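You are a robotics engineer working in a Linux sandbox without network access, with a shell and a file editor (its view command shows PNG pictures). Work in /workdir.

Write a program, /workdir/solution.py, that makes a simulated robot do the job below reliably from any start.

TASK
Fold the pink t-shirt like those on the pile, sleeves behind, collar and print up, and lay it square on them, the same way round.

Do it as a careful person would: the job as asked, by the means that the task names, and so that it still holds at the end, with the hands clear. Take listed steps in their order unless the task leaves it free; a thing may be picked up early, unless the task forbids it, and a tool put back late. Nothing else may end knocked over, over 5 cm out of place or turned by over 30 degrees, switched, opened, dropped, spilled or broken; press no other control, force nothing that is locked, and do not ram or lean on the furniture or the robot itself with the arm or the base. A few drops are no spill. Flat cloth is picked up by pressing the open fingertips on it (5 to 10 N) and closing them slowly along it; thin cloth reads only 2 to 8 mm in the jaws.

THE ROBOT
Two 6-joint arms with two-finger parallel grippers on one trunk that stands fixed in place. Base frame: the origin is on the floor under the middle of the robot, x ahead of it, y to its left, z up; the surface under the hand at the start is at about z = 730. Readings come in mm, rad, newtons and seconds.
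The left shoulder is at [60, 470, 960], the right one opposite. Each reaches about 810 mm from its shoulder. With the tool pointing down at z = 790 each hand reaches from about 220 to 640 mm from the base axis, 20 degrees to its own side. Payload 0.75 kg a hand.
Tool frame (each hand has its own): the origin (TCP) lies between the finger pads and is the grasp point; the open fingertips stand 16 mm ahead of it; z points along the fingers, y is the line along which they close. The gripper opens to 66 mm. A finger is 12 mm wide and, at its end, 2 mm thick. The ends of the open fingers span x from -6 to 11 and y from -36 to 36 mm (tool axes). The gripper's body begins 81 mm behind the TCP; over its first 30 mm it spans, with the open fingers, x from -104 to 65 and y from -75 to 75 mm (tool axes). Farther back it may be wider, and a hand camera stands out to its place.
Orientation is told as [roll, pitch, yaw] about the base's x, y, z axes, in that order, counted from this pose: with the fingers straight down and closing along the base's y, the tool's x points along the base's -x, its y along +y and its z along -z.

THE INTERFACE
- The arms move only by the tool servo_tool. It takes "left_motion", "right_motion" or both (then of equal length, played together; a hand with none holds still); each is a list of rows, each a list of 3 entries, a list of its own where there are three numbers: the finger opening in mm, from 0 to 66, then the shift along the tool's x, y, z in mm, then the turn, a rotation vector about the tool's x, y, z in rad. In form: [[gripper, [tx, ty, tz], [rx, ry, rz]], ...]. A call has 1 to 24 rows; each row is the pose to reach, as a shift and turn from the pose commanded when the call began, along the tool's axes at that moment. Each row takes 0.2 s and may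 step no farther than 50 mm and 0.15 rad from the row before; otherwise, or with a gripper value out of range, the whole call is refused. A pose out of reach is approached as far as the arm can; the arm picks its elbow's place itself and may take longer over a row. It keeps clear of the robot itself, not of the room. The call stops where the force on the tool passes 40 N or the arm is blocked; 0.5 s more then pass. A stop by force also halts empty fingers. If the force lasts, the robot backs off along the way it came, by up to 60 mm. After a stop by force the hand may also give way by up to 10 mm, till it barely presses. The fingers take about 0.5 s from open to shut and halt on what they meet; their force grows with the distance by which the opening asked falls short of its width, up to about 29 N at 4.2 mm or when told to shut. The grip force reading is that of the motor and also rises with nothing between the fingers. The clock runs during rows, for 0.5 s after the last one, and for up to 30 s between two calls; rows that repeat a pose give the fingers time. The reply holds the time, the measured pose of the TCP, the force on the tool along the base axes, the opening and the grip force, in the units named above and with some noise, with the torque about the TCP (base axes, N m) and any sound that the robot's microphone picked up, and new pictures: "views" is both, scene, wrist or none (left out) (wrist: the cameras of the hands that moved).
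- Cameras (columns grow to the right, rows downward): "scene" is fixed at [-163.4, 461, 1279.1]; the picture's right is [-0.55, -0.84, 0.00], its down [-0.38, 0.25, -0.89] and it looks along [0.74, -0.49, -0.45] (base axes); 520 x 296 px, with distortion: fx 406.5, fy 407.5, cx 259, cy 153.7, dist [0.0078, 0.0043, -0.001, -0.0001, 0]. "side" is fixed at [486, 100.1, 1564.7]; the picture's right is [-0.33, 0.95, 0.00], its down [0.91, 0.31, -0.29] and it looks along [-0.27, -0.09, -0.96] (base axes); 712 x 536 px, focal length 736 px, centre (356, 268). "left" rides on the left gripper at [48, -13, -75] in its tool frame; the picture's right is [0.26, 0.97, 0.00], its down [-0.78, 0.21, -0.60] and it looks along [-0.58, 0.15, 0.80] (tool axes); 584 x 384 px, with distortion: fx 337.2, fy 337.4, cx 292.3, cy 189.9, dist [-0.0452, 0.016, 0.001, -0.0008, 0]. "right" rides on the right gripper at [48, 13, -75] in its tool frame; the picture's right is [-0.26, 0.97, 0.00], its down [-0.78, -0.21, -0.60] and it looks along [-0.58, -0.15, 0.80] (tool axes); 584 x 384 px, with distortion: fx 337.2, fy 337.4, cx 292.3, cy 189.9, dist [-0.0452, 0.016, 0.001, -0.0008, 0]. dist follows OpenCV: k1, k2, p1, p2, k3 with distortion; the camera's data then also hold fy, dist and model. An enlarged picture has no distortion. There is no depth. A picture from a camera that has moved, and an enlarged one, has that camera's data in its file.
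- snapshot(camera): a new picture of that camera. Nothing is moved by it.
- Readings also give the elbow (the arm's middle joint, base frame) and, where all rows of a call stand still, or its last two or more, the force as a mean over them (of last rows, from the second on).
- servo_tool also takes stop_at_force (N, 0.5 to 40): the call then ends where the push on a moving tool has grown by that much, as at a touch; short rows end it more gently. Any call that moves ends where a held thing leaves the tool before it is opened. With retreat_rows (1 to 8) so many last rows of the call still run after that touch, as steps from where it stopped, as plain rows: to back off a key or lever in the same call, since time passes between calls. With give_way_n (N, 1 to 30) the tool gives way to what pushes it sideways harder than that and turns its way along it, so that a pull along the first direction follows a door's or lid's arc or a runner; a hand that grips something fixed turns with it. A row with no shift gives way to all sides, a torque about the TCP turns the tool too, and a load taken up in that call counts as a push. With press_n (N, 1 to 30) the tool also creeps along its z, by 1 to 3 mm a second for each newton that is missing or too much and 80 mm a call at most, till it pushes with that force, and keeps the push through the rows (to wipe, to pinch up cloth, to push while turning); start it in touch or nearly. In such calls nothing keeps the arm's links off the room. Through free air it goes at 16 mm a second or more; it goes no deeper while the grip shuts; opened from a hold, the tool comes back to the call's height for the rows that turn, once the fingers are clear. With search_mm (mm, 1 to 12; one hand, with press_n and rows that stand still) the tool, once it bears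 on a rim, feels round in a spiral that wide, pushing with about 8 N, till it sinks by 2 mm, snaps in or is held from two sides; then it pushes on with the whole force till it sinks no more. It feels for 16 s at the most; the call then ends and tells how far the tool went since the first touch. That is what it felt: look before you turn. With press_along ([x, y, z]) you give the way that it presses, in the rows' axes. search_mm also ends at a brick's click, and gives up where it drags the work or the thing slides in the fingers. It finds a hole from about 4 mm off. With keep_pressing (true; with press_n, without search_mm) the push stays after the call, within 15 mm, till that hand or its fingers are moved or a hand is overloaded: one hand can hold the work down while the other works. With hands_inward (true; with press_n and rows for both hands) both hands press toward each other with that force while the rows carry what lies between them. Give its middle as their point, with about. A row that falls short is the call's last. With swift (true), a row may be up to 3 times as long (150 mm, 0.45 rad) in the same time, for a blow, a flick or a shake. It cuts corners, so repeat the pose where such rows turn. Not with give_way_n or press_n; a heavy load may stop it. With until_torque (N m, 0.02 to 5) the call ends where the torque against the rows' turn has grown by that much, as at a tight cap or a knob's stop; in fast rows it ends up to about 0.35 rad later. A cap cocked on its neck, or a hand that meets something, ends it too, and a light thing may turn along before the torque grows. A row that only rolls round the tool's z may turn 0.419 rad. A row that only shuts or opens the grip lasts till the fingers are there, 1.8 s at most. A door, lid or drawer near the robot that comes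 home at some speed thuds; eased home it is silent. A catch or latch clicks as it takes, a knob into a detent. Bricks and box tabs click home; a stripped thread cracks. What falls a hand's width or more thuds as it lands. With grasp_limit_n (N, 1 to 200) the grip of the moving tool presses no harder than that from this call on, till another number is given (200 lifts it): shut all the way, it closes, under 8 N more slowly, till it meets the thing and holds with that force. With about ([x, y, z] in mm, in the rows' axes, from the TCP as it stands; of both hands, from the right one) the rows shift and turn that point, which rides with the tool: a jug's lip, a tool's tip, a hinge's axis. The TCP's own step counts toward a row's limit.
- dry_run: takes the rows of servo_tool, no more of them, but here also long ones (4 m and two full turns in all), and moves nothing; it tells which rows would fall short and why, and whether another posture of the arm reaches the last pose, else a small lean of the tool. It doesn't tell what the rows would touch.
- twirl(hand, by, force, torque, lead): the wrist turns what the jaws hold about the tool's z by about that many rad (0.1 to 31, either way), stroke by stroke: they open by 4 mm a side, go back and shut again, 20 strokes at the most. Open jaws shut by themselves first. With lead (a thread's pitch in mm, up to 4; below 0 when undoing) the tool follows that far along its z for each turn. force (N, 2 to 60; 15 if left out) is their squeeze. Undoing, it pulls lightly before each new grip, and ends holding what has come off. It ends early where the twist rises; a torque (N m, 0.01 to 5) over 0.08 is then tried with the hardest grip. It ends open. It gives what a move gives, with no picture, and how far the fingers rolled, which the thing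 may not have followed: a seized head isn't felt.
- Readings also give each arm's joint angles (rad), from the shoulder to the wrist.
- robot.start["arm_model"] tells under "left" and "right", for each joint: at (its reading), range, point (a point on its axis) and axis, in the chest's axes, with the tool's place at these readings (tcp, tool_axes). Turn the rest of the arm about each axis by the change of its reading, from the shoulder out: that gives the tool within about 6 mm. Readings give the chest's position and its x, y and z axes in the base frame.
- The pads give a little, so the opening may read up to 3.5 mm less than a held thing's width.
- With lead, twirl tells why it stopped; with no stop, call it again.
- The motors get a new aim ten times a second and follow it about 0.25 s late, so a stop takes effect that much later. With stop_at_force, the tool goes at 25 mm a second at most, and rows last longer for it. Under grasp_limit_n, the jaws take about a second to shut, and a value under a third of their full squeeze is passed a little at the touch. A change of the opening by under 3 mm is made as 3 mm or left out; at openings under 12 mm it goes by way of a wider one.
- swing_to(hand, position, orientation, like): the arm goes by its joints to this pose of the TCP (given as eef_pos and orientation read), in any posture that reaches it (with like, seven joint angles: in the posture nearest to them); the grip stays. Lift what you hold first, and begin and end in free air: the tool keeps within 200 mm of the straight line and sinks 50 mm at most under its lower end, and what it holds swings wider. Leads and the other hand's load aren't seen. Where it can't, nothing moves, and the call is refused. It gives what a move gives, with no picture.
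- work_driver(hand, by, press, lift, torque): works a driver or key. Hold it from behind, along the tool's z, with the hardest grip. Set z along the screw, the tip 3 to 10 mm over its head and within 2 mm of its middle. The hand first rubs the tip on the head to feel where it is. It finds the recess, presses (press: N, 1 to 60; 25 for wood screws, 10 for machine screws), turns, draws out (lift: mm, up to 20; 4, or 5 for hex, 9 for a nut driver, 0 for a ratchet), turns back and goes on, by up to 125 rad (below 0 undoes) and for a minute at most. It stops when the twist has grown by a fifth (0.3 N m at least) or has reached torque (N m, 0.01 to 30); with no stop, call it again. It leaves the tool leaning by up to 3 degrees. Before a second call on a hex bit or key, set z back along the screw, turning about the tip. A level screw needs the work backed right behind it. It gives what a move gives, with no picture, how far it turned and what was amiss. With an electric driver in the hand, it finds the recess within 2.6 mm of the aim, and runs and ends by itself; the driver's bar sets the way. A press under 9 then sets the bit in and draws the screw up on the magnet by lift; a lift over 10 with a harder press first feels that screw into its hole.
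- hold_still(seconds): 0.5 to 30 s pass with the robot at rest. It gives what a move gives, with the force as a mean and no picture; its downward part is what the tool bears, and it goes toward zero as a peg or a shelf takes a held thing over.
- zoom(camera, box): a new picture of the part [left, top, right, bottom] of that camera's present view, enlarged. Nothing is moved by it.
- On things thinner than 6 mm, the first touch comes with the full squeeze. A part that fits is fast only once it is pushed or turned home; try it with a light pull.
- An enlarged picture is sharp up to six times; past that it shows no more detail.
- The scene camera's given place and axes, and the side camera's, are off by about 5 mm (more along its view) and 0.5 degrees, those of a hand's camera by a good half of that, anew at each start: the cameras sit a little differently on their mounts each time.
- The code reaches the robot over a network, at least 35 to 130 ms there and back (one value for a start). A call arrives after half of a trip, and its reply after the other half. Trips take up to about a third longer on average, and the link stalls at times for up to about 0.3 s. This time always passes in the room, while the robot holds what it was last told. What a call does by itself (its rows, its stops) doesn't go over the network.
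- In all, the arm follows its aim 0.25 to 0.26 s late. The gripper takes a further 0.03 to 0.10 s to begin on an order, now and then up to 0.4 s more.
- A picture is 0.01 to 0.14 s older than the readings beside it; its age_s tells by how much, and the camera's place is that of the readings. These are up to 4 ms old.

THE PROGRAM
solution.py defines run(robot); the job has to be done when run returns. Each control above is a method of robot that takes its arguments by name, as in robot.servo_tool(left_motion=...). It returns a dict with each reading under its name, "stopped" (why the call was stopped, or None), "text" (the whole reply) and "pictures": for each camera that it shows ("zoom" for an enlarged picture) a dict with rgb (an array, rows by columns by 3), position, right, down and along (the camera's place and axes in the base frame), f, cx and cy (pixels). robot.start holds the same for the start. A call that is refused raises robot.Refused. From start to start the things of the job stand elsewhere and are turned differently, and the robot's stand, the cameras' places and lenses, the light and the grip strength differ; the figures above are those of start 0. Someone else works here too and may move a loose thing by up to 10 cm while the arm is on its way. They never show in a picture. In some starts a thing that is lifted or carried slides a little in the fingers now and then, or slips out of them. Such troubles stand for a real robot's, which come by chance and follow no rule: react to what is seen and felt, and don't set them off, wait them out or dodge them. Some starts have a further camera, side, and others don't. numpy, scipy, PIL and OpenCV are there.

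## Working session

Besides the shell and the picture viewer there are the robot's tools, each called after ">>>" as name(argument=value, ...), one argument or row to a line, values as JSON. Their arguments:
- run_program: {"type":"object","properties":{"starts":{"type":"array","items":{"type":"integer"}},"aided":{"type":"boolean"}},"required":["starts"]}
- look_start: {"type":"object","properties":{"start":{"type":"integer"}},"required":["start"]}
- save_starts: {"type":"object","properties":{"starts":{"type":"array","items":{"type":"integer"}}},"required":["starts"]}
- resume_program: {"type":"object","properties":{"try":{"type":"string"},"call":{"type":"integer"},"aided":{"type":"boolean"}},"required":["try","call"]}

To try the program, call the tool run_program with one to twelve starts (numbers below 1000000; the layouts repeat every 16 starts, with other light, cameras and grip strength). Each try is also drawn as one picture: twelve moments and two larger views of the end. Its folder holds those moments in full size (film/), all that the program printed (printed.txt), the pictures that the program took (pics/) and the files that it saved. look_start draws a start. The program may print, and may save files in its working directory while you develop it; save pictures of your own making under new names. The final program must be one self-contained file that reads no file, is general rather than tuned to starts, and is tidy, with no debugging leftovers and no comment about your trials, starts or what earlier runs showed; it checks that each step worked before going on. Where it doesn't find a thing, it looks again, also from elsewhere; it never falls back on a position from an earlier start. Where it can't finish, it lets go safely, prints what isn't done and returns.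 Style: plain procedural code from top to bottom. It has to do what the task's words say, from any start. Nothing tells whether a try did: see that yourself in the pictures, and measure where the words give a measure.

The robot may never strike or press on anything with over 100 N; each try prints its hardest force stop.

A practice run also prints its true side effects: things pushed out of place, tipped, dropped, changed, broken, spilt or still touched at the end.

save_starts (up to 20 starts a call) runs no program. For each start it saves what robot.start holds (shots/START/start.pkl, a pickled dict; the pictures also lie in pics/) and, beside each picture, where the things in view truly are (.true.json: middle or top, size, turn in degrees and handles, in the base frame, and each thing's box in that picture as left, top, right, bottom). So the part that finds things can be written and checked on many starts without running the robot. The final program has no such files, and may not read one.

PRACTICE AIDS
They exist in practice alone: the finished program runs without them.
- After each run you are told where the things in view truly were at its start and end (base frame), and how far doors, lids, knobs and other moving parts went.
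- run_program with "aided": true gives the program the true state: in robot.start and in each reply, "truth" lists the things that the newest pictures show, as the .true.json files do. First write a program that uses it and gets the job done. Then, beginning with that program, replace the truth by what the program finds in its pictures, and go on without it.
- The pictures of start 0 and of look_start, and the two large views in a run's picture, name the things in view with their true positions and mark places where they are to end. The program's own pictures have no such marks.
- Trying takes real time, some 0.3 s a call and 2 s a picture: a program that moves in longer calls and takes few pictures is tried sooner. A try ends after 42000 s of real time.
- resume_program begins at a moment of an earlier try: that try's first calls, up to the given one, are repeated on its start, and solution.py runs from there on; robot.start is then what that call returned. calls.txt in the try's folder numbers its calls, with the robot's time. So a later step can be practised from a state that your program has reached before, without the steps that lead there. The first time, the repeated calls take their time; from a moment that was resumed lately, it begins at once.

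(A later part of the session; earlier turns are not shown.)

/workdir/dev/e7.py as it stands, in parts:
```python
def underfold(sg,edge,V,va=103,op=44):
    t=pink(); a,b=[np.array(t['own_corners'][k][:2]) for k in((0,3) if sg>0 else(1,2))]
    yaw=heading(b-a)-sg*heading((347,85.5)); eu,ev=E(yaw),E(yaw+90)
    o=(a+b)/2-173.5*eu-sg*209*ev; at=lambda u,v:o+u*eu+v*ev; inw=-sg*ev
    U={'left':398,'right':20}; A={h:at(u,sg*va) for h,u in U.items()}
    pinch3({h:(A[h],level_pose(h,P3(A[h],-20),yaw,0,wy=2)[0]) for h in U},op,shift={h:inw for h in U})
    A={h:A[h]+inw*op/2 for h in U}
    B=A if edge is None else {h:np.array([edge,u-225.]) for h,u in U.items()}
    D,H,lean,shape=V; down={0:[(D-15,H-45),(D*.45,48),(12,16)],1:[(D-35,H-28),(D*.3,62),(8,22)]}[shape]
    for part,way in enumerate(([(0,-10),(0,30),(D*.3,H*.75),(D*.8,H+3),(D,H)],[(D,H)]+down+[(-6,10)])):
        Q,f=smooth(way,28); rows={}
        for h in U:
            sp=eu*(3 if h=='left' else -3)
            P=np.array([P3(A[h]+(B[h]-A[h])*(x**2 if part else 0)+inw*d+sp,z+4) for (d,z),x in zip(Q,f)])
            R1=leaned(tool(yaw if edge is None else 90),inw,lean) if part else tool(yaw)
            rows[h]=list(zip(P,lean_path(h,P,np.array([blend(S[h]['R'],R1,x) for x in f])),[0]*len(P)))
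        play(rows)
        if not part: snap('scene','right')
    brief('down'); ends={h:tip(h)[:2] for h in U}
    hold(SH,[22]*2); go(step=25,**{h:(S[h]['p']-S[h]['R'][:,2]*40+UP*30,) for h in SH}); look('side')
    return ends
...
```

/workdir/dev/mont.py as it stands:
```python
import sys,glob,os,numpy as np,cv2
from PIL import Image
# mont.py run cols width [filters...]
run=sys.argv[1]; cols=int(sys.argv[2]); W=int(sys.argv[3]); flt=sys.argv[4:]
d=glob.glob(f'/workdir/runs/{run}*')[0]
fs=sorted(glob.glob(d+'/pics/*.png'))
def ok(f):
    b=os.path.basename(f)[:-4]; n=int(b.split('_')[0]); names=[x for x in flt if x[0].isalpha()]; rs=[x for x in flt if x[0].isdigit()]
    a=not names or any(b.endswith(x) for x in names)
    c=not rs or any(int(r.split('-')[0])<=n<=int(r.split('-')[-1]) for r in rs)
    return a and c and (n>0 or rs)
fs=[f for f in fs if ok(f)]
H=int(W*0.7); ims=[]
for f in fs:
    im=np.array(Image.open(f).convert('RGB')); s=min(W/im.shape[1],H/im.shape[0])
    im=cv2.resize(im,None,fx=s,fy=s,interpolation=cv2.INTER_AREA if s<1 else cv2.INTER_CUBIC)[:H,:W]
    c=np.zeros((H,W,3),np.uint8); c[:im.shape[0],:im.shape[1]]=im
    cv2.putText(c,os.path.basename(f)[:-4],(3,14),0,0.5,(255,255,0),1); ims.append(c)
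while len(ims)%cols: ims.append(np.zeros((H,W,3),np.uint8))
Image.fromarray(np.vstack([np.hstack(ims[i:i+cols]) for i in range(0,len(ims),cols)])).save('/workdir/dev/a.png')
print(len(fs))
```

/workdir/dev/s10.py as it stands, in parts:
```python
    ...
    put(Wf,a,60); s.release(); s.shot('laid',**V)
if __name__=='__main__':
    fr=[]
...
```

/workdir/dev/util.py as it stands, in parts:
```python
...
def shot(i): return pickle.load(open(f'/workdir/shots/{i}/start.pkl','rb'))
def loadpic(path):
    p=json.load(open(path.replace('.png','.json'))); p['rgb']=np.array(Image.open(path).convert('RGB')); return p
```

>>> run_program(
  starts=[4,9,0,6,12,7],
  aided=true,
)

```text
start 4: the program ran to its end; ended at 43 s after 44 calls; force stops 0; side effects: shirt pile was pushed out of place; picture: runs/011_start4/film.png
truly, at the start (base frame, mm): stencilled pink t-shirt middle [428.0, 103.0, 732.0], its own corners (two of the hem, then the upper outer ends) [[196.0, 269.0, 732.0], [197.0, -64.0, 732.0], [544.0, -149.0, 733.0], [542.0, 356.0, 733.0]], the middle of its top edge [631.0, 104.0, 732.0], 100% lying open; folded green t-shirt middle [378.0, -385.0, 761.0], turned -91.0 degrees
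truly, at the end (base frame, mm): stencilled pink t-shirt middle [428.0, 103.0, 732.0], its own corners (two of the hem, then the upper outer ends) [[196.0, 269.0, 732.0], [197.0, -64.0, 732.0], [544.0, -149.0, 733.0], [542.0, 356.0, 733.0]], the middle of its top edge [631.0, 104.0, 732.0], 100% lying open; folded green t-shirt middle [365.0, -320.0, 761.0], turned -109.0 degrees; folded yellow t-shirt middle [374.0, -317.0, 740.0], turned -112.0 degrees; shut orange tin middle [308.0, -658.0, 740.0], turned -110.0 degrees; shut purple tin middle [250.0, -720.0, 740.0], turned -78.0 degrees; shut green tin middle [357.0, -725.0, 740.0], turned -85.0 degrees
{'name': 'folded green t-shirt', 'centre': [378.0, -385.0, 761.0], 'size': [189.0, 229.0, 21.0], 'yaw': -91.0, 'tilt': 0, 'foot_top_z': [751.0, 772.0]}
start [('g', [378, -385], -91.0), ('y', [388, -383], -93.0)]
pressed t34 l[300, 425, 949] w66.0/0 r[378, -383, 780] w66.0/0
slid t35 l[300, 425, 949] w66.0/0 r[379, -451, 771] w65.9/0
slid [('g', [377, -397], -90.0)]
turned [('g', [382, -400], -86.0)]
slid t39 l[300, 425, 949] w66.0/0 r[343, -368, 766] w66.0/0
back [('g', [366, -321], -108.0)]
end [('g', [365, -320], -109.0), ('y', [374, -317], -112.0)]

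start 9: the program ran to its end; ended at 43 s after 43 calls; force stops 0; side effects: none; picture: runs/011_start9/film.png
truly, at the start (base frame, mm): stencilled pink t-shirt middle [440.0, 121.0, 732.0], its own corners (two of the hem, then the upper outer ends) [[242.0, 326.0, 732.0], [183.0, -2.0, 732.0], [508.0, -148.0, 733.0], [598.0, 349.0, 733.0]], the middle of its top edge [640.0, 85.0, 732.0], 100% lying open
truly, at the end (base frame, mm): stencilled pink t-shirt middle [440.0, 121.0, 732.0], its own corners (two of the hem, then the upper outer ends) [[242.0, 326.0, 732.0], [183.0, -2.0, 732.0], [508.0, -148.0, 733.0], [598.0, 349.0, 733.0]], the middle of its top edge [640.0, 85.0, 732.0], 100% lying open; folded green t-shirt middle [456.0, -395.0, 761.0], turned -123.0 degrees; folded yellow t-shirt middle [465.0, -391.0, 740.0], turned -125.0 degrees; shut orange tin middle [308.0, -658.0, 740.0], turned -110.0 degrees; shut green tin middle [357.0, -725.0, 740.0], turned -85.0 degrees
{'name': 'folded green t-shirt', 'centre': [495.0, -423.0, 761.0], 'size': [189.0, 229.0, 21.0], 'yaw': -115.0, 'tilt': 0, 'foot_top_z': [751.0, 772.0]}
start [('g', [495, -423], -115.0), ('y', [504, -419], -118.0)]
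pressed t34 l[298, 427, 949] w66.0/0 r[495, -420, 775] w66.0/0
slid t36 l[298, 427, 949] w66.0/0 r[499, -482, 768] w66.0/0
slid [('g', [497, -469], -116.0), ('y', [506, -464], -119.0)]
turned [('g', [487, -472], -112.0), ('y', [496, -467], -115.0)]
slid t40 l[298, 427, 949] w66.0/0 r[462, -409, 767] w65.5/0
back [('g', [461, -397], -123.0), ('y', [469, -393], -126.0)]
end [('g', [456, -395], -123.0), ('y', [465, -391], -125.0)]

start 0: the program ran to its end; ended at 40 s after 43 calls; force stops 0; side effects: none; picture: runs/011_start0/film.png
truly, at the start (base frame, mm): stencilled pink t-shirt middle [451.0, 90.0, 732.0], its own corners (two of the hem, then the upper outer ends) [[248.0, 291.0, 732.0], [196.0, -38.0, 732.0], [525.0, -177.0, 733.0], [604.0, 321.0, 733.0]], the middle of its top edge [651.0, 58.0, 732.0], 100% lying open
truly, at the end (base frame, mm): stencilled pink t-shirt middle [451.0, 90.0, 732.0], its own corners (two of the hem, then the upper outer ends) [[248.0, 291.0, 732.0], [196.0, -38.0, 732.0], [525.0, -177.0, 733.0], [604.0, 321.0, 733.0]], the middle of its top edge [651.0, 58.0, 732.0], 100% lying open; folded green t-shirt middle [410.0, -319.0, 761.0], turned -115.0 degrees; folded yellow t-shirt middle [419.0, -312.0, 740.0], turned -117.0 degrees; shut orange tin middle [308.0, -608.0, 740.0], turned -110.0 degrees; shut green tin middle [357.0, -675.0, 740.0], turned -85.0 degrees
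{'name': 'folded green t-shirt', 'centre': [438.0, -336.0, 761.0], 'size': [189.0, 229.0, 21.0], 'yaw': -99.0, 'tilt': 0, 'foot_top_z': [751.0, 772.0]}
start [('g', [438, -336], -99.0), ('y', [447, -339], -101.0)]
pressed t31 l[301, 429, 950] w66.0/0 r[438, -333, 771] w66.0/0
slid t33 l[300, 429, 950] w66.0/0 r[443, -390, 765] w65.3/0
slid [('g', [443, -390], -98.0), ('y', [453, -393], -101.0)]
turned [('g', [450, -398], -94.0), ('y', [459, -397], -97.0)]
slid t37 l[300, 429, 950] w66.0/0 r[407, -319, 765] w66.0/0
back [('g', [414, -319], -114.0), ('y', [423, -312], -116.0)]
end [('g', [410, -319], -115.0), ('y', [419, -312], -117.0)]

start 6: the program ran to its end; ended at 39 s after 41 calls; force stops 0; side effects: shirt pile was pushed out of place; picture: runs/011_start6/film.png
truly, at the start (base frame, mm): stencilled pink t-shirt middle [465.0, 115.0, 732.0], its own corners (two of the hem, then the upper outer ends) [[226.0, 271.0, 732.0], [242.0, -62.0, 732.0], [592.0, -131.0, 733.0], [568.0, 373.0, 733.0]], the middle of its top edge [668.0, 125.0, 732.0], 100% lying open
truly, at the end (base frame, mm): stencilled pink t-shirt middle [465.0, 115.0, 732.0], its own corners (two of the hem, then the upper outer ends) [[226.0, 271.0, 732.0], [242.0, -62.0, 732.0], [592.0, -131.0, 733.0], [568.0, 373.0, 733.0]], the middle of its top edge [668.0, 125.0, 732.0], 100% lying open; folded green t-shirt middle [382.0, -500.0, 761.0], turned -99.0 degrees; folded yellow t-shirt middle [392.0, -503.0, 740.0], turned -101.0 degrees; shut orange tin middle [308.0, -658.0, 740.0], turned -110.0 degrees; shut green tin middle [357.0, -725.0, 740.0], turned -85.0 degrees; shut purple tin middle [250.0, -720.0, 740.0], turned -78.0 degrees
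{'name': 'folded green t-shirt', 'centre': [398.0, -393.0, 761.0], 'size': [189.0, 229.0, 21.0], 'yaw': -101.0, 'tilt': 0, 'foot_top_z': [751.0, 772.0]}
start [('g', [398, -393], -101.0), ('y', [407, -395], -104.0)]
down t31 l[300, 429, 949] w66.1/0 r[420, -275, 742] w66.1/0
touch [('y', [407, -396], -104.0), ('g', [397, -394], -101.0)]
pushed t34 l[300, 429, 949] w66.1/0 r[394, -401, 734] w66.1/0
pushed [('y', [392, -503], -101.0), ('g', [382, -499], -98.0)]
end [('g', [382, -500], -99.0), ('y', [392, -503], -101.0)]

start 12: the program crashed; ended at 34 s after 32 calls; force stops 0; side effects: none; picture: runs/011_start12/film.png
truly, at the start (base frame, mm): stencilled pink t-shirt middle [481.0, 138.0, 732.0], its own corners (two of the hem, then the upper outer ends) [[270.0, 330.0, 732.0], [232.0, -1.0, 732.0], [567.0, -125.0, 733.0], [623.0, 376.0, 733.0]], the middle of its top edge [683.0, 116.0, 732.0], 100% lying open; folded green t-shirt middle [540.0, -391.0, 761.0], turned -115.0 degrees
truly, at the end (base frame, mm): stencilled pink t-shirt middle [481.0, 138.0, 732.0], its own corners (two of the hem, then the upper outer ends) [[270.0, 330.0, 732.0], [232.0, -1.0, 732.0], [567.0, -125.0, 733.0], [623.0, 376.0, 733.0]], the middle of its top edge [683.0, 116.0, 732.0], 100% lying open; folded green t-shirt middle [540.0, -391.0, 761.0], turned -115.0 degrees; folded yellow t-shirt middle [549.0, -386.0, 740.0], turned -118.0 degrees
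{'name': 'folded green t-shirt', 'centre': [540.0, -391.0, 761.0], 'size': [189.0, 229.0, 21.0], 'yaw': -115.0, 'tilt': 0, 'foot_top_z': [751.0, 772.0]}
start [('g', [540, -391], -115.0), ('y', [549, -386], -118.0)]
   TEXT ['right hand out of reach, approached as far as the arm can: row 1 (row 1: joint 2 at its end (1 is at the shoulder); short by 7.0 mm and 0.052 rad)']
[HALT] t=34.1 real=51 | l [300 428 950] c[-0 2 0] F[ 3 -2 0] w65.9/0.1 | r [ 636 -303 783] c[ 4 -3 -28] F[-1 -1 -1] w65.9/0.1
Traceback (most recent call last):
  File "solution.py", line 219, in run
    approach({'right':(s-n*25,R)},66); brief('down'); p=S['right']['p']
    ~~~~~~~~^^^^^^^^^^^^^^^^^^^^^^^^^
  File "solution.py", line 152, in approach
    go(step=25,lean=False,**{h:(P3(p,z+25),R,opening) for h,(p,R) in gr.items()})
    ~~^^^^^^^^^^^^^^^^^^^^^^^^^^^^^^^^^^^^^^^^^^^^^^^^^^^^^^^^^^^^^^^^^^^^^^^^^^^
  File "solution.py", line 95, in go
    def go(step=40,lean=True,**goals): return path(goals,step,lean)
                                              ~~~~^^^^^^^^^^^^^^^^^
  File "solution.py", line 94, in path
    return play(out,**kw)
  File "solution.py", line 80, in play
    raise Halt()
<run_path>.Halt

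start 7: the program ran to its end; ended at 42 s after 40 calls; force stops 0; side effects: shirt pile was pushed out of place; picture: runs/011_start7/film.png
truly, at the start (base frame, mm): stencilled pink t-shirt middle [463.0, 129.0, 732.0], its own corners (two of the hem, then the upper outer ends) [[204.0, 248.0, 732.0], [268.0, -79.0, 732.0], [624.0, -96.0, 732.0], [527.0, 399.0, 733.0]], the middle of its top edge [662.0, 169.0, 732.0], 100% lying open; folded green t-shirt middle [440.0, -347.0, 761.0], turned -86.0 degrees; folded yellow t-shirt middle [452.0, -340.0, 740.0], turned -89.0 degrees
truly, at the end (base frame, mm): stencilled pink t-shirt middle [463.0, 129.0, 732.0], its own corners (two of the hem, then the upper outer ends) [[204.0, 248.0, 732.0], [268.0, -79.0, 732.0], [624.0, -96.0, 732.0], [527.0, 399.0, 733.0]], the middle of its top edge [662.0, 169.0, 732.0], 100% lying open; folded green t-shirt middle [434.0, -448.0, 761.0], turned -103.0 degrees; folded yellow t-shirt middle [444.0, -449.0, 740.0], turned -106.0 degrees; shut orange tin middle [308.0, -608.0, 740.0], turned -110.0 degrees; shut green tin middle [357.0, -675.0, 740.0], turned -85.0 degrees; shut purple tin middle [250.0, -670.0, 740.0], turned -78.0 degrees
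{'name': 'folded green t-shirt', 'centre': [440.0, -347.0, 761.0], 'size': [189.0, 229.0, 21.0], 'yaw': -86.0, 'tilt': 0, 'foot_top_z': [751.0, 772.0]}
start [('g', [440, -347], -86.0), ('y', [452, -340], -89.0)]
down t34 l[301, 428, 950] w66.0/0 r[433, -225, 742] w66.0/0
touch [('y', [452, -340], -89.0), ('g', [440, -347], -86.0)]
pushed t37 l[301, 428, 950] w66.0/0 r[457, -354, 732] w66.0/0
pushed [('y', [444, -448], -106.0), ('g', [435, -447], -103.0)]
end [('g', [434, -448], -103.0), ('y', [444, -449], -106.0)]
```

```bash
cd /workdir/dev; python mont.py 011_start4 5 380 1-30; ls ../runs/011_start4/pics | head -80; cat ../runs/011_start4/pics/002*.json | head -60
```

```text
17
000_left.json
000_left.png
000_right.json
000_right.png
000_scene.json
000_scene.png
000_side.json
000_side.png
002_left.json
002_left.png
004_left.json
004_left.png
005_right.json
005_right.png
008_left.json
008_left.png
009_right.json
009_right.png
011_left.json
011_left.png
012_right.json
012_right.png
014_left.json
014_left.png
015_right.json
015_right.png
018_left.json
018_left.png
019_right.json
019_right.png
021_left.json
021_left.png
022_right.json
022_right.png
025_left.json
025_left.png
026_right.json
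026_right.png
028_left.json
028_left.png
029_right.json
029_right.png
032_left.json
032_left.png
035_right.json
035_right.png
042_right.json
042_right.png
045_right.json
045_right.png
047_right.json
047_right.png
051_right.json
051_right.png
{"position": [462.2, 196.2, 1100.8], "right": [-0.3843, 0.9218, -0.0511], "down": [0.8472, 0.3741, 0.3771], "along": [0.3667, 0.1016, -0.9248], "f": 337.2, "cx": 292.3, "cy": 189.9, "fy": 337.4, "dist": [-0.0452, 0.016, 0.001, -0.0008, 0], "model": "radial", "age_s": 0.038}
```

View /workdir/dev/a.png

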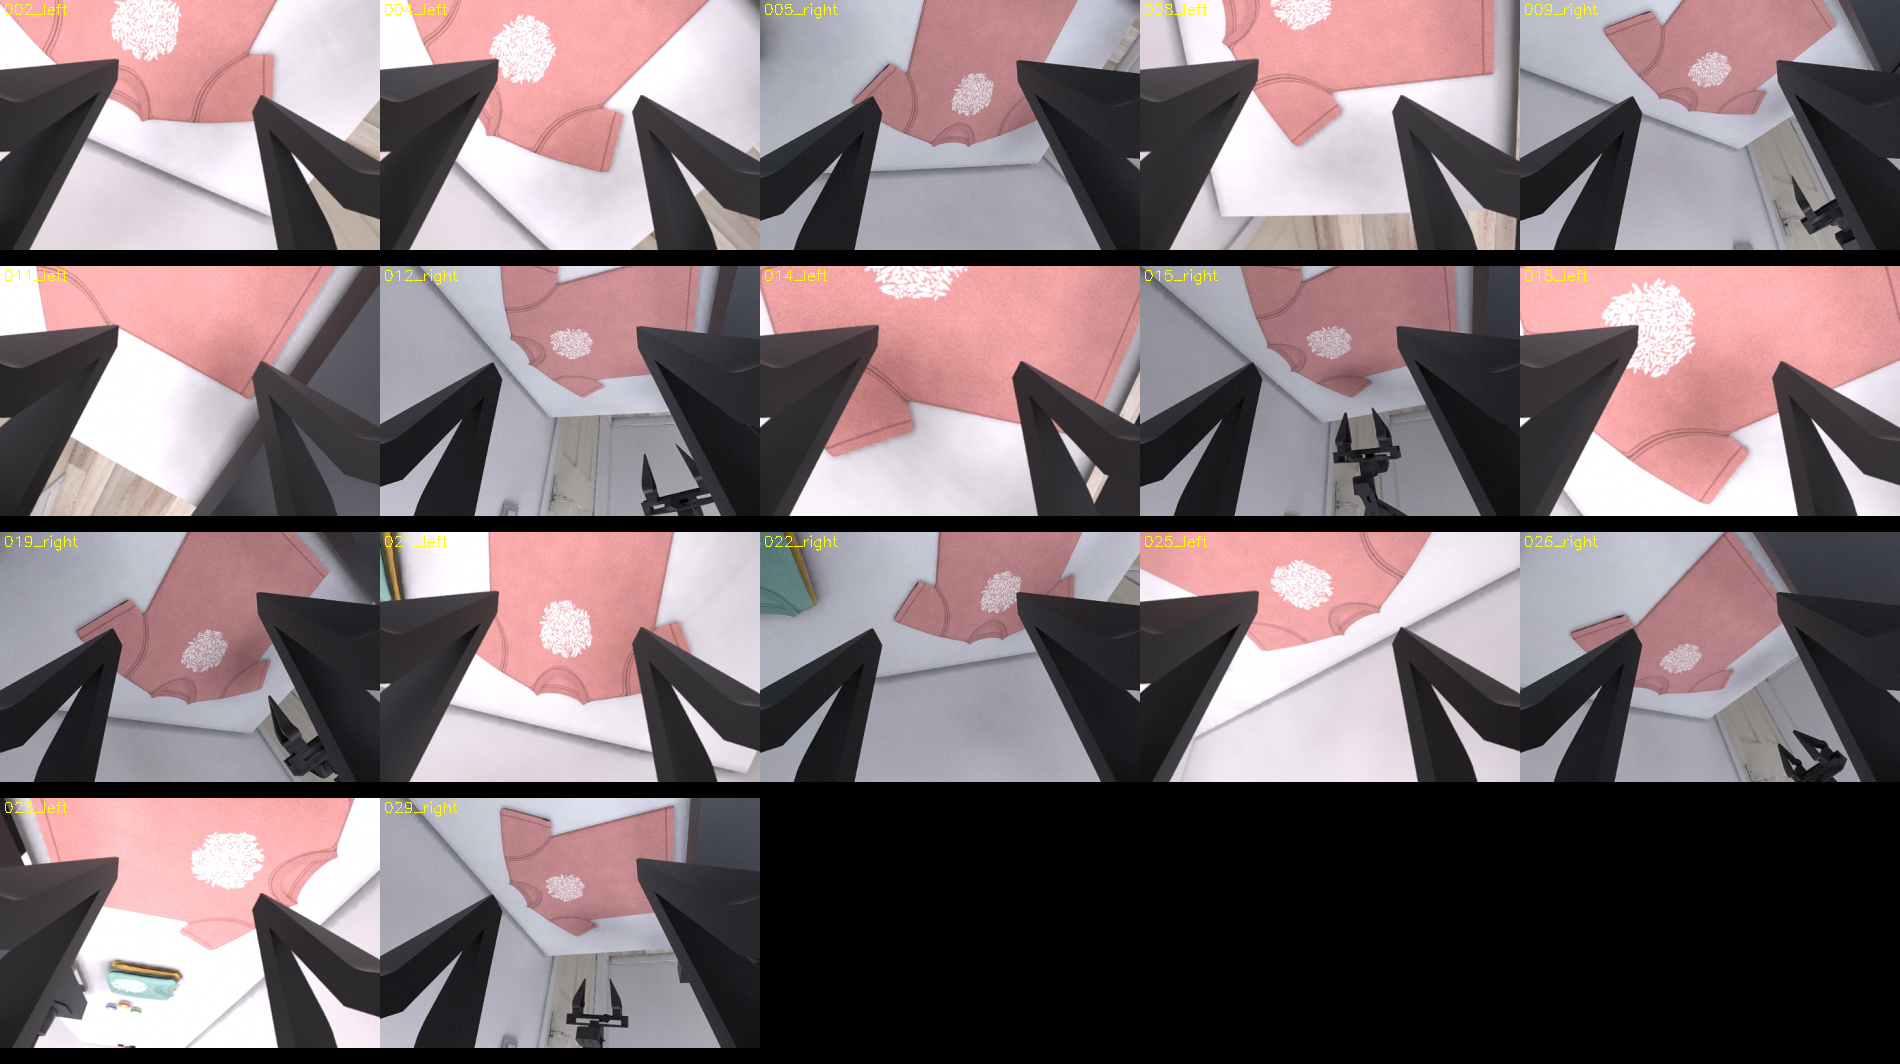

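```bash
cd /workdir/dev; cat > pnp.py <<'EOF'
import sys,glob,json,numpy as np,cv2
from util import *
from scipy.optimize import least_squares
from scipy.spatial.transform import Rotation as Rot
from scipy.spatial import cKDTree
R0=np.diag([-1.,1,-1])
HALF=np.array([(0,0),(0,166.5),(262,167),(249,204),(340,258),(347,252),(380,200),(409,141),(438,68),(449,55),(437,28),(434,0)],float)
OUT=np.vstack([HALF,HALF[::-1][1:]*[1,-1]])
def dense(P,s=.5):
    return np.vstack([a+(b-a)*np.linspace(0,1,max(2,int(np.linalg.norm(b-a)/s)))[:-1,None] for a,b in zip(P[:-1],P[1:])])
D=dense(OUT); T=cKDTree(D); N=np.gradient(D,axis=0); N=N[:,::-1]*[1,-1]/np.linalg.norm(N,axis=1)[:,None]
def rays(p,uv):
    K=np.array([[p['f'],0,p['cx']],[0,p.get('fy',p['f']),p['cy']],[0,0,1]]); x=cv2.undistortPoints(np.array(uv,float).reshape(-1,1,2),K,np.array(p.get('dist') or [0]*5,float)).reshape(-1,2)
    return np.c_[x,np.ones(len(x))]
def edge(p):
    im=cv2.GaussianBlur(p['rgb'].astype(np.float32),(0,0),.7); r,g,b=im.transpose(2,0,1)
    s=(r-(g+b)/2)/(r+10); m=(s>.14)&(r>70)&(abs(g-b)<.45*(r-g)); n,lab,st,_=cv2.connectedComponentsWithStats(m.astype(np.uint8))
    m=np.isin(lab,[i for i in range(1,n) if st[i,4]>800]); cs,_=cv2.findContours(m.astype(np.uint8),cv2.RETR_EXTERNAL,cv2.CHAIN_APPROX_NONE)
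    c=np.vstack([x[:,0] for x in cs]); dark=cv2.dilate(((im.max(2)<100)&~m).astype(np.uint8),np.ones((11,11)))
    ok=(c[:,0]>2)&(c[:,1]>2)&(c[:,0]<581)&(c[:,1]<381)&(dark[c[:,1],c[:,0]]==0)
    return c[ok].astype(float)
def fit(p,corners,tcp,wp=1/15.):
    a,b=np.array(corners[0][:2]),np.array(corners[1][:2]); o=(a+b)/2; ev=(a-b)/np.linalg.norm(a-b); eu=np.array([ev[1],-ev[0]])
    uv=edge(p)[::3]; X=rays(p,uv); A=np.array([p['right'],p['down'],p['along']]).T; c=np.array(p['position'])
    def pts(x):
        Q=Rot.from_rotvec(x[:3]).as_matrix(); cc=tcp+x[3:]+Q@(c-tcp); d=X@(Q@A).T; P=cc+d*((733-cc[2])/np.minimum(d[:,2],-.05))[:,None]
        return (P[:,:2]-o)@np.array([eu,ev]).T,np.linalg.norm(P-cc,axis=1)
    x=np.zeros(6)
    for it,(sc,w) in enumerate([(30,1)]*8+[(10,.5)]*6+[(3,wp)]*8+[(1.5,wp)]*8):
        q,dist=pts(x); k=T.query(q)[1]
        f=lambda x:np.r_[((pts(x)[0]-D[k])*N[k]).sum(1)*337/dist,x[3:]*w*3]
        r=least_squares(f,x,loss='soft_l1' if sc>3 else 'cauchy',f_scale=sc,x_scale=[.01]*3+[3]*3); x=r.x
    cov=np.linalg.inv(r.jac.T@r.jac); return x,np.median(abs(r.fun)),np.sqrt(np.diag(cov))*3,len(uv),pts(x)[0]
if __name__=='__main__':
    res=[]
    for d in sorted(glob.glob('../runs/011_*')):
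        st=int(d.split('start')[1]); tr=[t for t in json.load(open(f'../shots/{st}/pics/000_side.true.json'))['things'] if 'pink' in t['name']][0]
        log=json.load(open(d+'/log.json')); fs=[f for f in sorted(glob.glob(d+'/pics/*.png')) if not f.split('/')[-1].startswith('000')]
        for l,f in zip(log,fs):
            p=loadpic(f); assert np.allclose(p['position'],l['pos'],atol=.5)
            try: x,e,sd,n,q=fit(p,tr['own_corners'],np.array(l['p']))
            except Exception as ex: continue
            R=Rot.from_euler('xyz',l['o']).as_matrix()@R0
            res.append(dict(st=st,f=f,x=x.tolist(),e=e,sd=sd.tolist(),n=n,pts=q.tolist(),**l))
    json.dump(res,open('pnp.json','w'))
    np.set_printoptions(precision=1,suppress=True,linewidth=200)
    for r in sorted(res,key=lambda r:(r['st'],r['h'])):
        x=np.array(r['x']); sd=np.array(r['sd']); R=Rot.from_euler('xyz',r['o']).as_matrix()@R0
        if r['e']<.9 and np.degrees(sd[:3]).max()<1.2: print(r['st'],r['h'][0],r['f'][-14:-9],'base',np.degrees(x[:3]),'tool',np.degrees(R.T@x[:3]),'d',x[3:],'e%.1f'%r['e'],'sd',np.degrees(sd[:3]).max().round(1),'q',np.array(r['q']))
EOF
python pnp.py
```

```text
0 l s/002 base [ 2.7 -2.5  1.4] tool [-2.9 -2.5 -0.9] d [ 6.8 -4.   2.6] e0.3 sd 0.7 q [0.8 0.1 0.  1.3 0.2 1.6 0.7]
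0 l s/021 base [ 1.5 -2.8 -1. ] tool [-2.  -1.9  1.8] d [ 4.5 -2.4  3.2] e0.5 sd 0.4 q [0.8 0.  0.  1.8 0.  1.  0.5]
0 l s/023 base [ 4.4 -2.3  2.4] tool [-4.8  1.4 -2.3] d [ -0.6 -11.8  -1.5] e0.4 sd 1.1 q [ 0.5  0.6  0.   0.7  0.4  1.8 -0.3]
0 l s/027 base [ 3.1 -2.5  0.4] tool [-2.1  3.  -1.6] d [ 5.9 -2.6  0.2] e0.3 sd 0.3 q [ 0.6  0.7  0.   0.8 -0.   1.9 -1.1]
0 r /005_ base [ 2.2 -1.5 -1.3] tool [-0.7 -2.8  0.8] d [ 3.3 -1.4  3.9] e0.4 sd 0.6 q [ 0.6  0.3  0.   1.6  0.4  0.9 -0.1]
0 r /009_ base [ 2.9 -1.4 -0.2] tool [-0.2 -3.2 -0.3] d [0.3 1.1 5.8] e0.4 sd 0.3 q [ 0.6 -0.3  0.   1.8  0.3  1.5 -0.4]
0 r /012_ base [ 3.3 -1.3 -0.2] tool [ 1.2 -3.3  0.1] d [3.1 0.1 2.4] e0.3 sd 0.3 q [ 0.6  0.2  0.   1.3  0.1  1.5 -0.9]
0 r /015_ base [ 2.7 -1.5 -0.7] tool [ 1.5 -2.8 -0.4] d [4.5 4.7 2.6] e0.4 sd 0.5 q [ 0.4  0.6  0.   0.7  0.4  1.9 -1. ]
0 r /019_ base [ 3.  -0.7 -0.4] tool [-1.6 -2.7 -0.2] d [0.1 0.7 6.2] e0.4 sd 0.3 q [ 0.8 -0.1  0.   1.6  0.3  1.4 -0. ]
0 r /024_ base [ 3.1 -0.2  0.3] tool [-1.2 -2.8 -0.5] d [-2.1  2.5  6. ] e0.5 sd 0.4 q [ 1.  -0.   0.   1.5  0.1  1.6 -0.2]
0 r /028_ base [ 3.2 -0.9 -0.5] tool [ 1.4 -2.9  1.1] d [3.3 0.7 5.1] e0.3 sd 0.4 q [ 0.7  0.1  0.   1.7  0.   0.9 -0.9]
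4 l s/021 base [-0.9  0.1  2.6] tool [ 1.5 -0.9 -2.2] d [3.2 3.3 2.6] e0.3 sd 0.7 q [0.5 0.4 0.  1.  0.4 1.9 0.3]
4 l s/025 base [-1.9  0.2  2.9] tool [-0.1 -1.5 -3.2] d [ 9.7 -1.5 -1.5] e0.4 sd 0.9 q [ 0.4 -0.1  0.   1.9  0.2  1.1 -0.9]
4 l s/028 base [-1.1  0.1  3.5] tool [-0.8 -1.2 -3.4] d [ 4.6 -3.5  3.2] e0.4 sd 0.6 q [ 0.5  0.2  0.   1.6  0.2  1.2 -1.2]
4 r /005_ base [ 0.2  0.5 -2.4] tool [-0.1 -0.6  2.4] d [-0.8 -0.4  1.5] e0.3 sd 0.5 q [0.7 0.1 0.  1.4 0.3 1.4 0. ]
4 r /009_ base [ 0.4  0.4 -2.7] tool [ 0.3 -0.4  2.7] d [-2.7  3.1  1.9] e0.4 sd 0.5 q [ 0.8 -0.1  0.   1.4  0.2  1.5 -0.2]
4 r /012_ base [ 1.1  0.7 -2.8] tool [ 0.1 -0.5  3. ] d [-1.2 -1.7 -0.1] e0.3 sd 0.4 q [ 0.7 -0.2  0.   1.7  0.1  1.3 -0.8]
4 r /015_ base [ 0.8  0.6 -2.9] tool [ 0.2 -0.3  3. ] d [-2.7  0.5  1.2] e0.4 sd 0.5 q [ 0.8 -0.1  0.   1.6  0.   1.3 -0.6]
4 r /019_ base [-0.   0.5 -2.7] tool [-0.1 -0.5  2.6] d [ 0.9  0.2 -0.6] e0.4 sd 0.3 q [ 0.7  0.2  0.   1.4  0.3  1.5 -0.3]
4 r /022_ base [ 0.6  0.4 -2.5] tool [-0.  -0.5  2.5] d [ 0.4  0.9 -0. ] e0.8 sd 0.6 q [ 0.9 -0.1  0.   1.7  0.1  1.3  0.5]
4 r /026_ base [ 0.2  0.8 -2.5] tool [ 0.1 -0.5  2.6] d [-1.2 -1.3  1. ] e0.4 sd 0.3 q [ 0.6 -0.3  0.   2.   0.4  1.3 -0.6]
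4 r /029_ base [ 1.   0.5 -2.3] tool [ 0.1 -0.5  2.5] d [-1.1 -2.   0.5] e0.4 sd 0.4 q [ 0.7 -0.3  0.   1.7  0.1  1.4 -0.8]
6 l s/002 base [-0.1 -1.5 -3.7] tool [-0.6 -1.1  3.8] d [ 3.7 -1.7 -1.2] e0.3 sd 0.7 q [0.6 0.4 0.  1.1 0.2 1.7 0.6]
6 l s/011 base [ 0.4 -3.  -3.7] tool [ 0.7 -0.5  4.7] d [ 2.8  0.3 -4.7] e0.4 sd 0.7 q [0.5 0.4 0.  1.4 0.5 1.1 1.9]
6 l s/014 base [ 0.9 -2.5 -3.8] tool [0.7 0.5 4.6] d [ 4.1  2.9 -4.4] e0.3 sd 1.0 q [0.4 0.2 0.  1.4 0.2 1.1 2.1]
6 l s/028 base [ 1.  -2.1 -3. ] tool [-1.   1.7  3.2] d [  2.4 -10.   -1.2] e0.4 sd 0.9 q [ 0.3  0.2  0.   1.2  0.4  1.8 -1.2]
6 r /005_ base [-3.7 -0.7  0.5] tool [ 3.4  1.7 -0.6] d [ 2.6 -3.  -5.8] e0.3 sd 0.5 q [0.6 0.2 0.  1.3 0.3 1.5 0. ]
6 r /009_ base [-3.8 -0.5  1. ] tool [ 2.3  3.  -0.9] d [ 0.2 -1.8 -6.3] e0.3 sd 0.3 q [ 0.6  0.4  0.   1.3  0.3  1.4 -0.4]
6 r /012_ base [-4.2 -0.5  0.6] tool [ 0.   4.3 -0.2] d [ 2.6 -5.8 -4.4] e0.4 sd 0.3 q [ 0.6  0.2  0.   1.4  0.3  1.5 -1.1]
6 r /015_ base [-3.2 -1.8  0.7] tool [ 1.6  3.1 -1.5] d [ 4.  -4.9  0.5] e0.4 sd 0.2 q [ 0.9  0.1  0.   1.6 -0.1  1.2 -0.7]
6 r /019_ base [-4.2 -0.9  0.8] tool [ 3.2  3.  -0.5] d [ 0.1 -3.  -3.9] e0.3 sd 0.4 q [ 0.6  0.1  0.   1.5  0.4  1.5 -0.3]
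6 r /022_ base [-3.1 -1.6  1.3] tool [ 2.9  0.6 -2.2] d [ 2.2 -2.1 -2. ] e0.4 sd 0.4 q [ 1.  -0.1  0.   1.9  0.1  1.   0.4]
6 r /025_ base [-4.2 -0.8  0.5] tool [ 2.9  3.1 -0.5] d [ 0.  -4.4 -2. ] e0.2 sd 0.5 q [ 0.6 -0.1  0.   1.7  0.3  1.4 -0.3]
6 r /029_ base [-4.  -0.4 -0. ] tool [ 0.7  3.9 -0.6] d [ 1.  -2.5 -4.1] e0.3 sd 0.4 q [ 0.5  0.2  0.   1.2  0.1  1.5 -1. ]
7 l s/002 base [ 2.   2.3 -5.5] tool [-0.9  2.7  5.6] d [-0.1  3.1  2.7] e0.4 sd 0.7 q [ 0.8  0.4  0.   1.1 -0.1  1.6  0.6]
7 l s/021 base [-0.7  3.6 -5. ] tool [0.1 2.5 5.7] d [-1.2  5.9  8.3] e0.2 sd 0.9 q [0.7 0.5 0.  1.2 0.  1.8 0.3]
7 l s/024 base [ 3.1  3.7 -3.4] tool [1.8 3.3 4.6] d [-0.1  0.5  5.9] e0.4 sd 1.1 q [ 0.8  0.6  0.   1.1 -0.3  1.5 -0.4]
7 l s/027 base [ 2.   2.3 -5.2] tool [2.8 0.9 5.3] d [1.3 6.8 3.9] e0.3 sd 0.6 q [ 0.6 -0.3  0.   1.8 -0.1  1.3 -0.9]
7 l s/031 base [-2.   1.1 -5.8] tool [-0.1  2.9  5.5] d [4.  8.4 8.8] e0.3 sd 0.4 q [0.6 0.4 0.  1.3 0.5 1.6 0.6]
7 r /009_ base [-4.4 -0.9 -1.9] tool [3.  3.2 2.1] d [ 2.9 -7.   2.3] e0.4 sd 0.4 q [ 0.3  0.5  0.   0.8  0.4  1.9 -0.8]
7 r /012_ base [-1.1 -3.8 -0.2] tool [ 3.7  1.2 -0.9] d [ 3.3 -4.  13.6] e0.3 sd 0.3 q [ 1.2 -0.1  0.   1.8 -0.2  1.2 -0.4]
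7 r /015_ base [-2.3 -3.4 -0.4] tool [ 3.2  2.5 -0.7] d [ 5.6 -6.8 12.8] e0.3 sd 0.3 q [ 0.9 -0.2  0.   1.8 -0.1  1.2 -0.7]
7 r /019_ base [-1.8 -3.5 -0.6] tool [ 3.8 -0.8 -0.5] d [ 2.  -7.2  9.6] e0.3 sd 0.4 q [ 1.  -0.1  0.   1.6 -0.1  1.3  0.1]
7 r /025_ base [-2.6 -3.3 -0.8] tool [ 4.2  0.2 -0.4] d [ 0.  -8.3  6.2] e0.3 sd 0.3 q [ 0.9 -0.1  0.   1.7  0.1  1.3 -0.1]
7 r /028_ base [-2.4 -3.4 -0.4] tool [ 3.7  1.9 -0.6] d [ 3.8 -8.2  9.4] e0.4 sd 0.3 q [ 0.9 -0.1  0.   1.8  0.   1.3 -0.5]
9 l s/010 base [-0.8  1.4  0.3] tool [-1.2  0.6 -1. ] d [ 0.5  1.1 -1.5] e0.3 sd 1.0 q [ 0.9 -0.2  0.   1.8 -0.   1.   2.5]
9 l s/013 base [-1.3  1.4  0.1] tool [-1.   1.5 -0.6] d [ 4.3  2.6 -4.3] e0.5 sd 1.0 q [0.3 0.6 0.  0.9 0.6 1.7 1.8]
9 l s/024 base [-1.   0.8  0.2] tool [ 1.1 -0.5  0.2] d [ 3.8  2.2 -1. ] e0.4 sd 0.4 q [ 0.8  0.3  0.   1.2 -0.1  2.  -0.3]
9 l s/027 base [-1.5  0.1  0.3] tool [ 0.  -1.4 -0.5] d [ 5.5 -0.8 -1.6] e0.3 sd 0.5 q [ 0.1  0.1  0.   1.3  0.1  1.6 -1.5]
9 l s/031 base [-0.6  0.7  0.9] tool [ 0.4  0.4 -1.1] d [ 2.1  1.6 -1.2] e0.5 sd 0.3 q [ 0.9 -0.2  0.   2.1  0.1  0.9  0.8]
9 r /008_ base [-4.3  0.1  3.2] tool [ 1.2  4.6 -2.5] d [ 4.6 -8.7 -5.4] e0.5 sd 0.2 q [ 0.7 -0.   0.   1.9  0.4  1.  -0.5]
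9 r /011_ base [-4.4 -0.   2. ] tool [-1.   4.5 -1.6] d [ 6.2 -8.1 -5.8] e0.4 sd 0.3 q [ 0.7  0.2  0.   1.5  0.3  1.3 -1.1]
9 r /014_ base [-4.5  0.5  0.3] tool [-0.6  4.4 -0.6] d [ 5.3 -6.9 -6.6] e0.3 sd 0.3 q [ 0.5  0.3  0.   1.1  0.2  1.5 -1. ]
9 r /018_ base [-4.7  0.6  2.7] tool [ 1.4  4.9 -1.7] d [ 4.  -8.8 -5.9] e0.4 sd 0.3 q [ 0.5 -0.2  0.   2.   0.5  1.3 -0.5]
9 r /025_ base [-5.3 -0.1  0.4] tool [ 3.   4.2 -0.8] d [ 4.  -6.4 -2.8] e0.4 sd 0.6 q [ 0.6  0.   0.   1.4  0.2  1.5 -0.3]
9 r /028_ base [-4.5 -0.8  0.2] tool [ 1.1  4.3 -1.3] d [ 11.1 -11.   -2.4] e0.4 sd 0.3 q [ 0.9 -0.2  0.   1.7  0.   1.4 -0.6]
12 l s/002 base [-0.9  1.  -2.7] tool [1.3 1.4 2.4] d [-5.  -3.3  6.3] e0.3 sd 0.3 q [ 0.8 -0.5  0.   2.2  0.1  1.3  0.7]
12 l s/018 base [-3.1 -0.7 -2.7] tool [0.9 2.8 3. ] d [7.8 1.  7.1] e0.3 sd 0.6 q [0.2 0.5 0.  1.1 0.6 1.5 1.1]
12 l s/021 base [-1.2  0.7 -2.6] tool [1.9 0.5 2.2] d [-2.7  1.1  3.2] e0.4 sd 0.3 q [0.6 0.1 0.  1.8 0.  1.  0.2]
12 l s/024 base [-2.8  0.6 -2.1] tool [ 2.1 -1.1  2.6] d [ 0.9 -1.1  5.5] e0.4 sd 0.2 q [ 0.3  0.4  0.   1.6  0.2  1.3 -0.6]
12 r /005_ base [ 5.8  1.6 -2.4] tool [-5.2 -2.4  3. ] d [-1.6 -1.1  7. ] e0.3 sd 0.5 q [0.7 0.1 0.  1.3 0.3 1.4 0.2]
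12 r /009_ base [ 5.6  1.1 -2.6] tool [-2.6 -5.2  2.5] d [-0.8  0.6  8.2] e0.3 sd 0.5 q [ 0.6  0.2  0.   1.2  0.4  1.6 -0.5]
12 r /012_ base [ 5.5  1.3 -3. ] tool [-0.5 -5.8  2.6] d [0.3 1.4 5.8] e0.4 sd 0.3 q [ 0.7  0.4  0.   1.2  0.2  1.6 -1. ]
12 r /015_ base [ 5.7  1.3 -2.8] tool [-0.1 -5.4  3.5] d [-2.7  1.9  8.9] e0.3 sd 0.3 q [ 0.6 -0.1  0.   1.6  0.2  1.4 -1. ]
12 r /019_ base [ 5.1  1.8 -3.6] tool [-3.5 -3.4  4.3] d [-2.   2.1 10.9] e0.4 sd 0.3 q [ 0.8 -0.2  0.   1.9  0.3  1.1 -0.1]
12 r /025_ base [ 5.   1.3 -3.9] tool [-2.6 -4.5  3.9] d [-1.7  3.2 11.3] e0.4 sd 0.3 q [ 0.7 -0.2  0.   1.9  0.4  1.2 -0.4]
12 r /028_ base [ 5.   1.3 -3.3] tool [-0.5 -5.3  3.3] d [ 0.5  4.8 10.4] e0.4 sd 0.6 q [ 0.6  0.4  0.   1.1  0.3  1.5 -0.9]/workdir/dev/pnp.py:33: RuntimeWarning: invalid value encountered in sqrt
  cov=np.linalg.inv(r.jac.T@r.jac); return x,np.median(abs(r.fun)),np.sqrt(np.diag(cov))*3,len(uv),pts(x)[0]
```

```bash
cd /workdir/dev; python -c "
from util import *
s=shot(0); import pprint; pprint.pprint(s['arm_model'],width=200,compact=True); print([k for k in s])"
cat > cal.py <<'EOF'
from pnp import *
np.set_printoptions(precision=1,suppress=True,linewidth=200)
def chain(model,q,chest):
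    Rm=np.eye(3); t=np.zeros(3); ax=[]; pt=[]
    for j,qq in zip(model['joints'],q):
        a=Rm@np.array(j['axis']); p=Rm@np.array(j['point'])+t; ax.append(a); pt.append(p+chest)
        Q=Rot.from_rotvec(a/np.linalg.norm(a)*(qq-j['at'])).as_matrix(); Rm=Q@Rm; t=Q@(t-p)+p
    return np.array(ax),np.array(pt),Rm@np.array(model['tcp'])+t+chest
EOF
```

```text
{'left': {'at': [0.49323, 0.00698, 0.0, 1.5687, 0.00017, 1.58476, 0.49114],
          'axis': [[0.0, 0.0, -1.0], [0.4735, 0.8808, 0.0], [0.0, 0.0, 0.0], [0.4735, 0.8808, 0.0], [-0.8808, 0.4735, 0.0048], [0.4735, 0.8808, -0.0002], [0.0166, -0.0087, 0.9998]],
          'point': [[60.0, 470.0, -48.1], [60.0, 470.0, 0.0], [60.0, 470.0, 0.0], [114.3, 440.8, 299.6], [290.4, 346.1, 298.6], [378.5, 298.8, 298.1], [376.8, 299.7, 193.4]],
          'range': [[-3.05433, 3.05433], [-1.81514, 1.22173], [0.0, 0.0], [0.03491, 3.10669], [-3.05433, 3.05433], [-1.8326, 2.19911], [-3.05433, 3.05433]],
          'slides': [False, False, False, False, False, False, False],
          'tcp': [375.3, 300.5, 98.4],
          'tool_axes': [[-0.9999, 0.0013, 0.0159], [0.0014, 1.0, 0.0087], [-0.0159, 0.0087, -0.9998]]},
 'right': {'at': [1.09048, 0.50981, 0.0, 0.87074, 0.0007, 1.78425, 1.08298],
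           'axis': [[0.0, 0.0, 1.0], [-0.8868, 0.4621, 0.0], [0.0, 0.0, 0.0], [-0.8868, 0.4621, 0.0], [0.4538, 0.8708, 0.189], [-0.8869, 0.462, 0.0006], [-0.0113, -0.0204, -0.9997]],
           'point': [[60.0, -470.0, -48.0], [60.0, -470.0, 0.0], [60.0, -470.0, 0.0], [151.7, -294.1, 232.8], [242.4, -119.9, 270.6], [287.8, -32.8, 289.5], [286.6, -34.9, 184.8]],
           'range': [[-3.05433, 3.05433], [-1.81514, 1.22173], [0.0, 0.0], [0.03491, 3.10669], [-3.05433, 3.05433], [-1.8326, 2.19911], [-3.05433, 3.05433]],
           'slides': [False, False, False, False, False, False, False],
           'tcp': [285.6, -36.9, 89.8],
           'tool_axes': [[-0.9999, -0.0067, 0.0107], [-0.0069, 0.9998, -0.0203], [-0.0105, -0.0204, -0.9997]]}}
['stopped', 'text', 'time_s', 'left_eef_pos', 'left_orientation', 'left_ft_force', 'left_moment', 'left_grip_width', 'left_gripper_force', 'left_joint angles', 'left_elbow', 'right_eef_pos', 'right_orientation', 'right_ft_force', 'right_moment', 'right_grip_width', 'right_gripper_force', 'right_joint angles', 'right_elbow', 'chest position', 'chest axes', 'pictures', 'arm_model']
```

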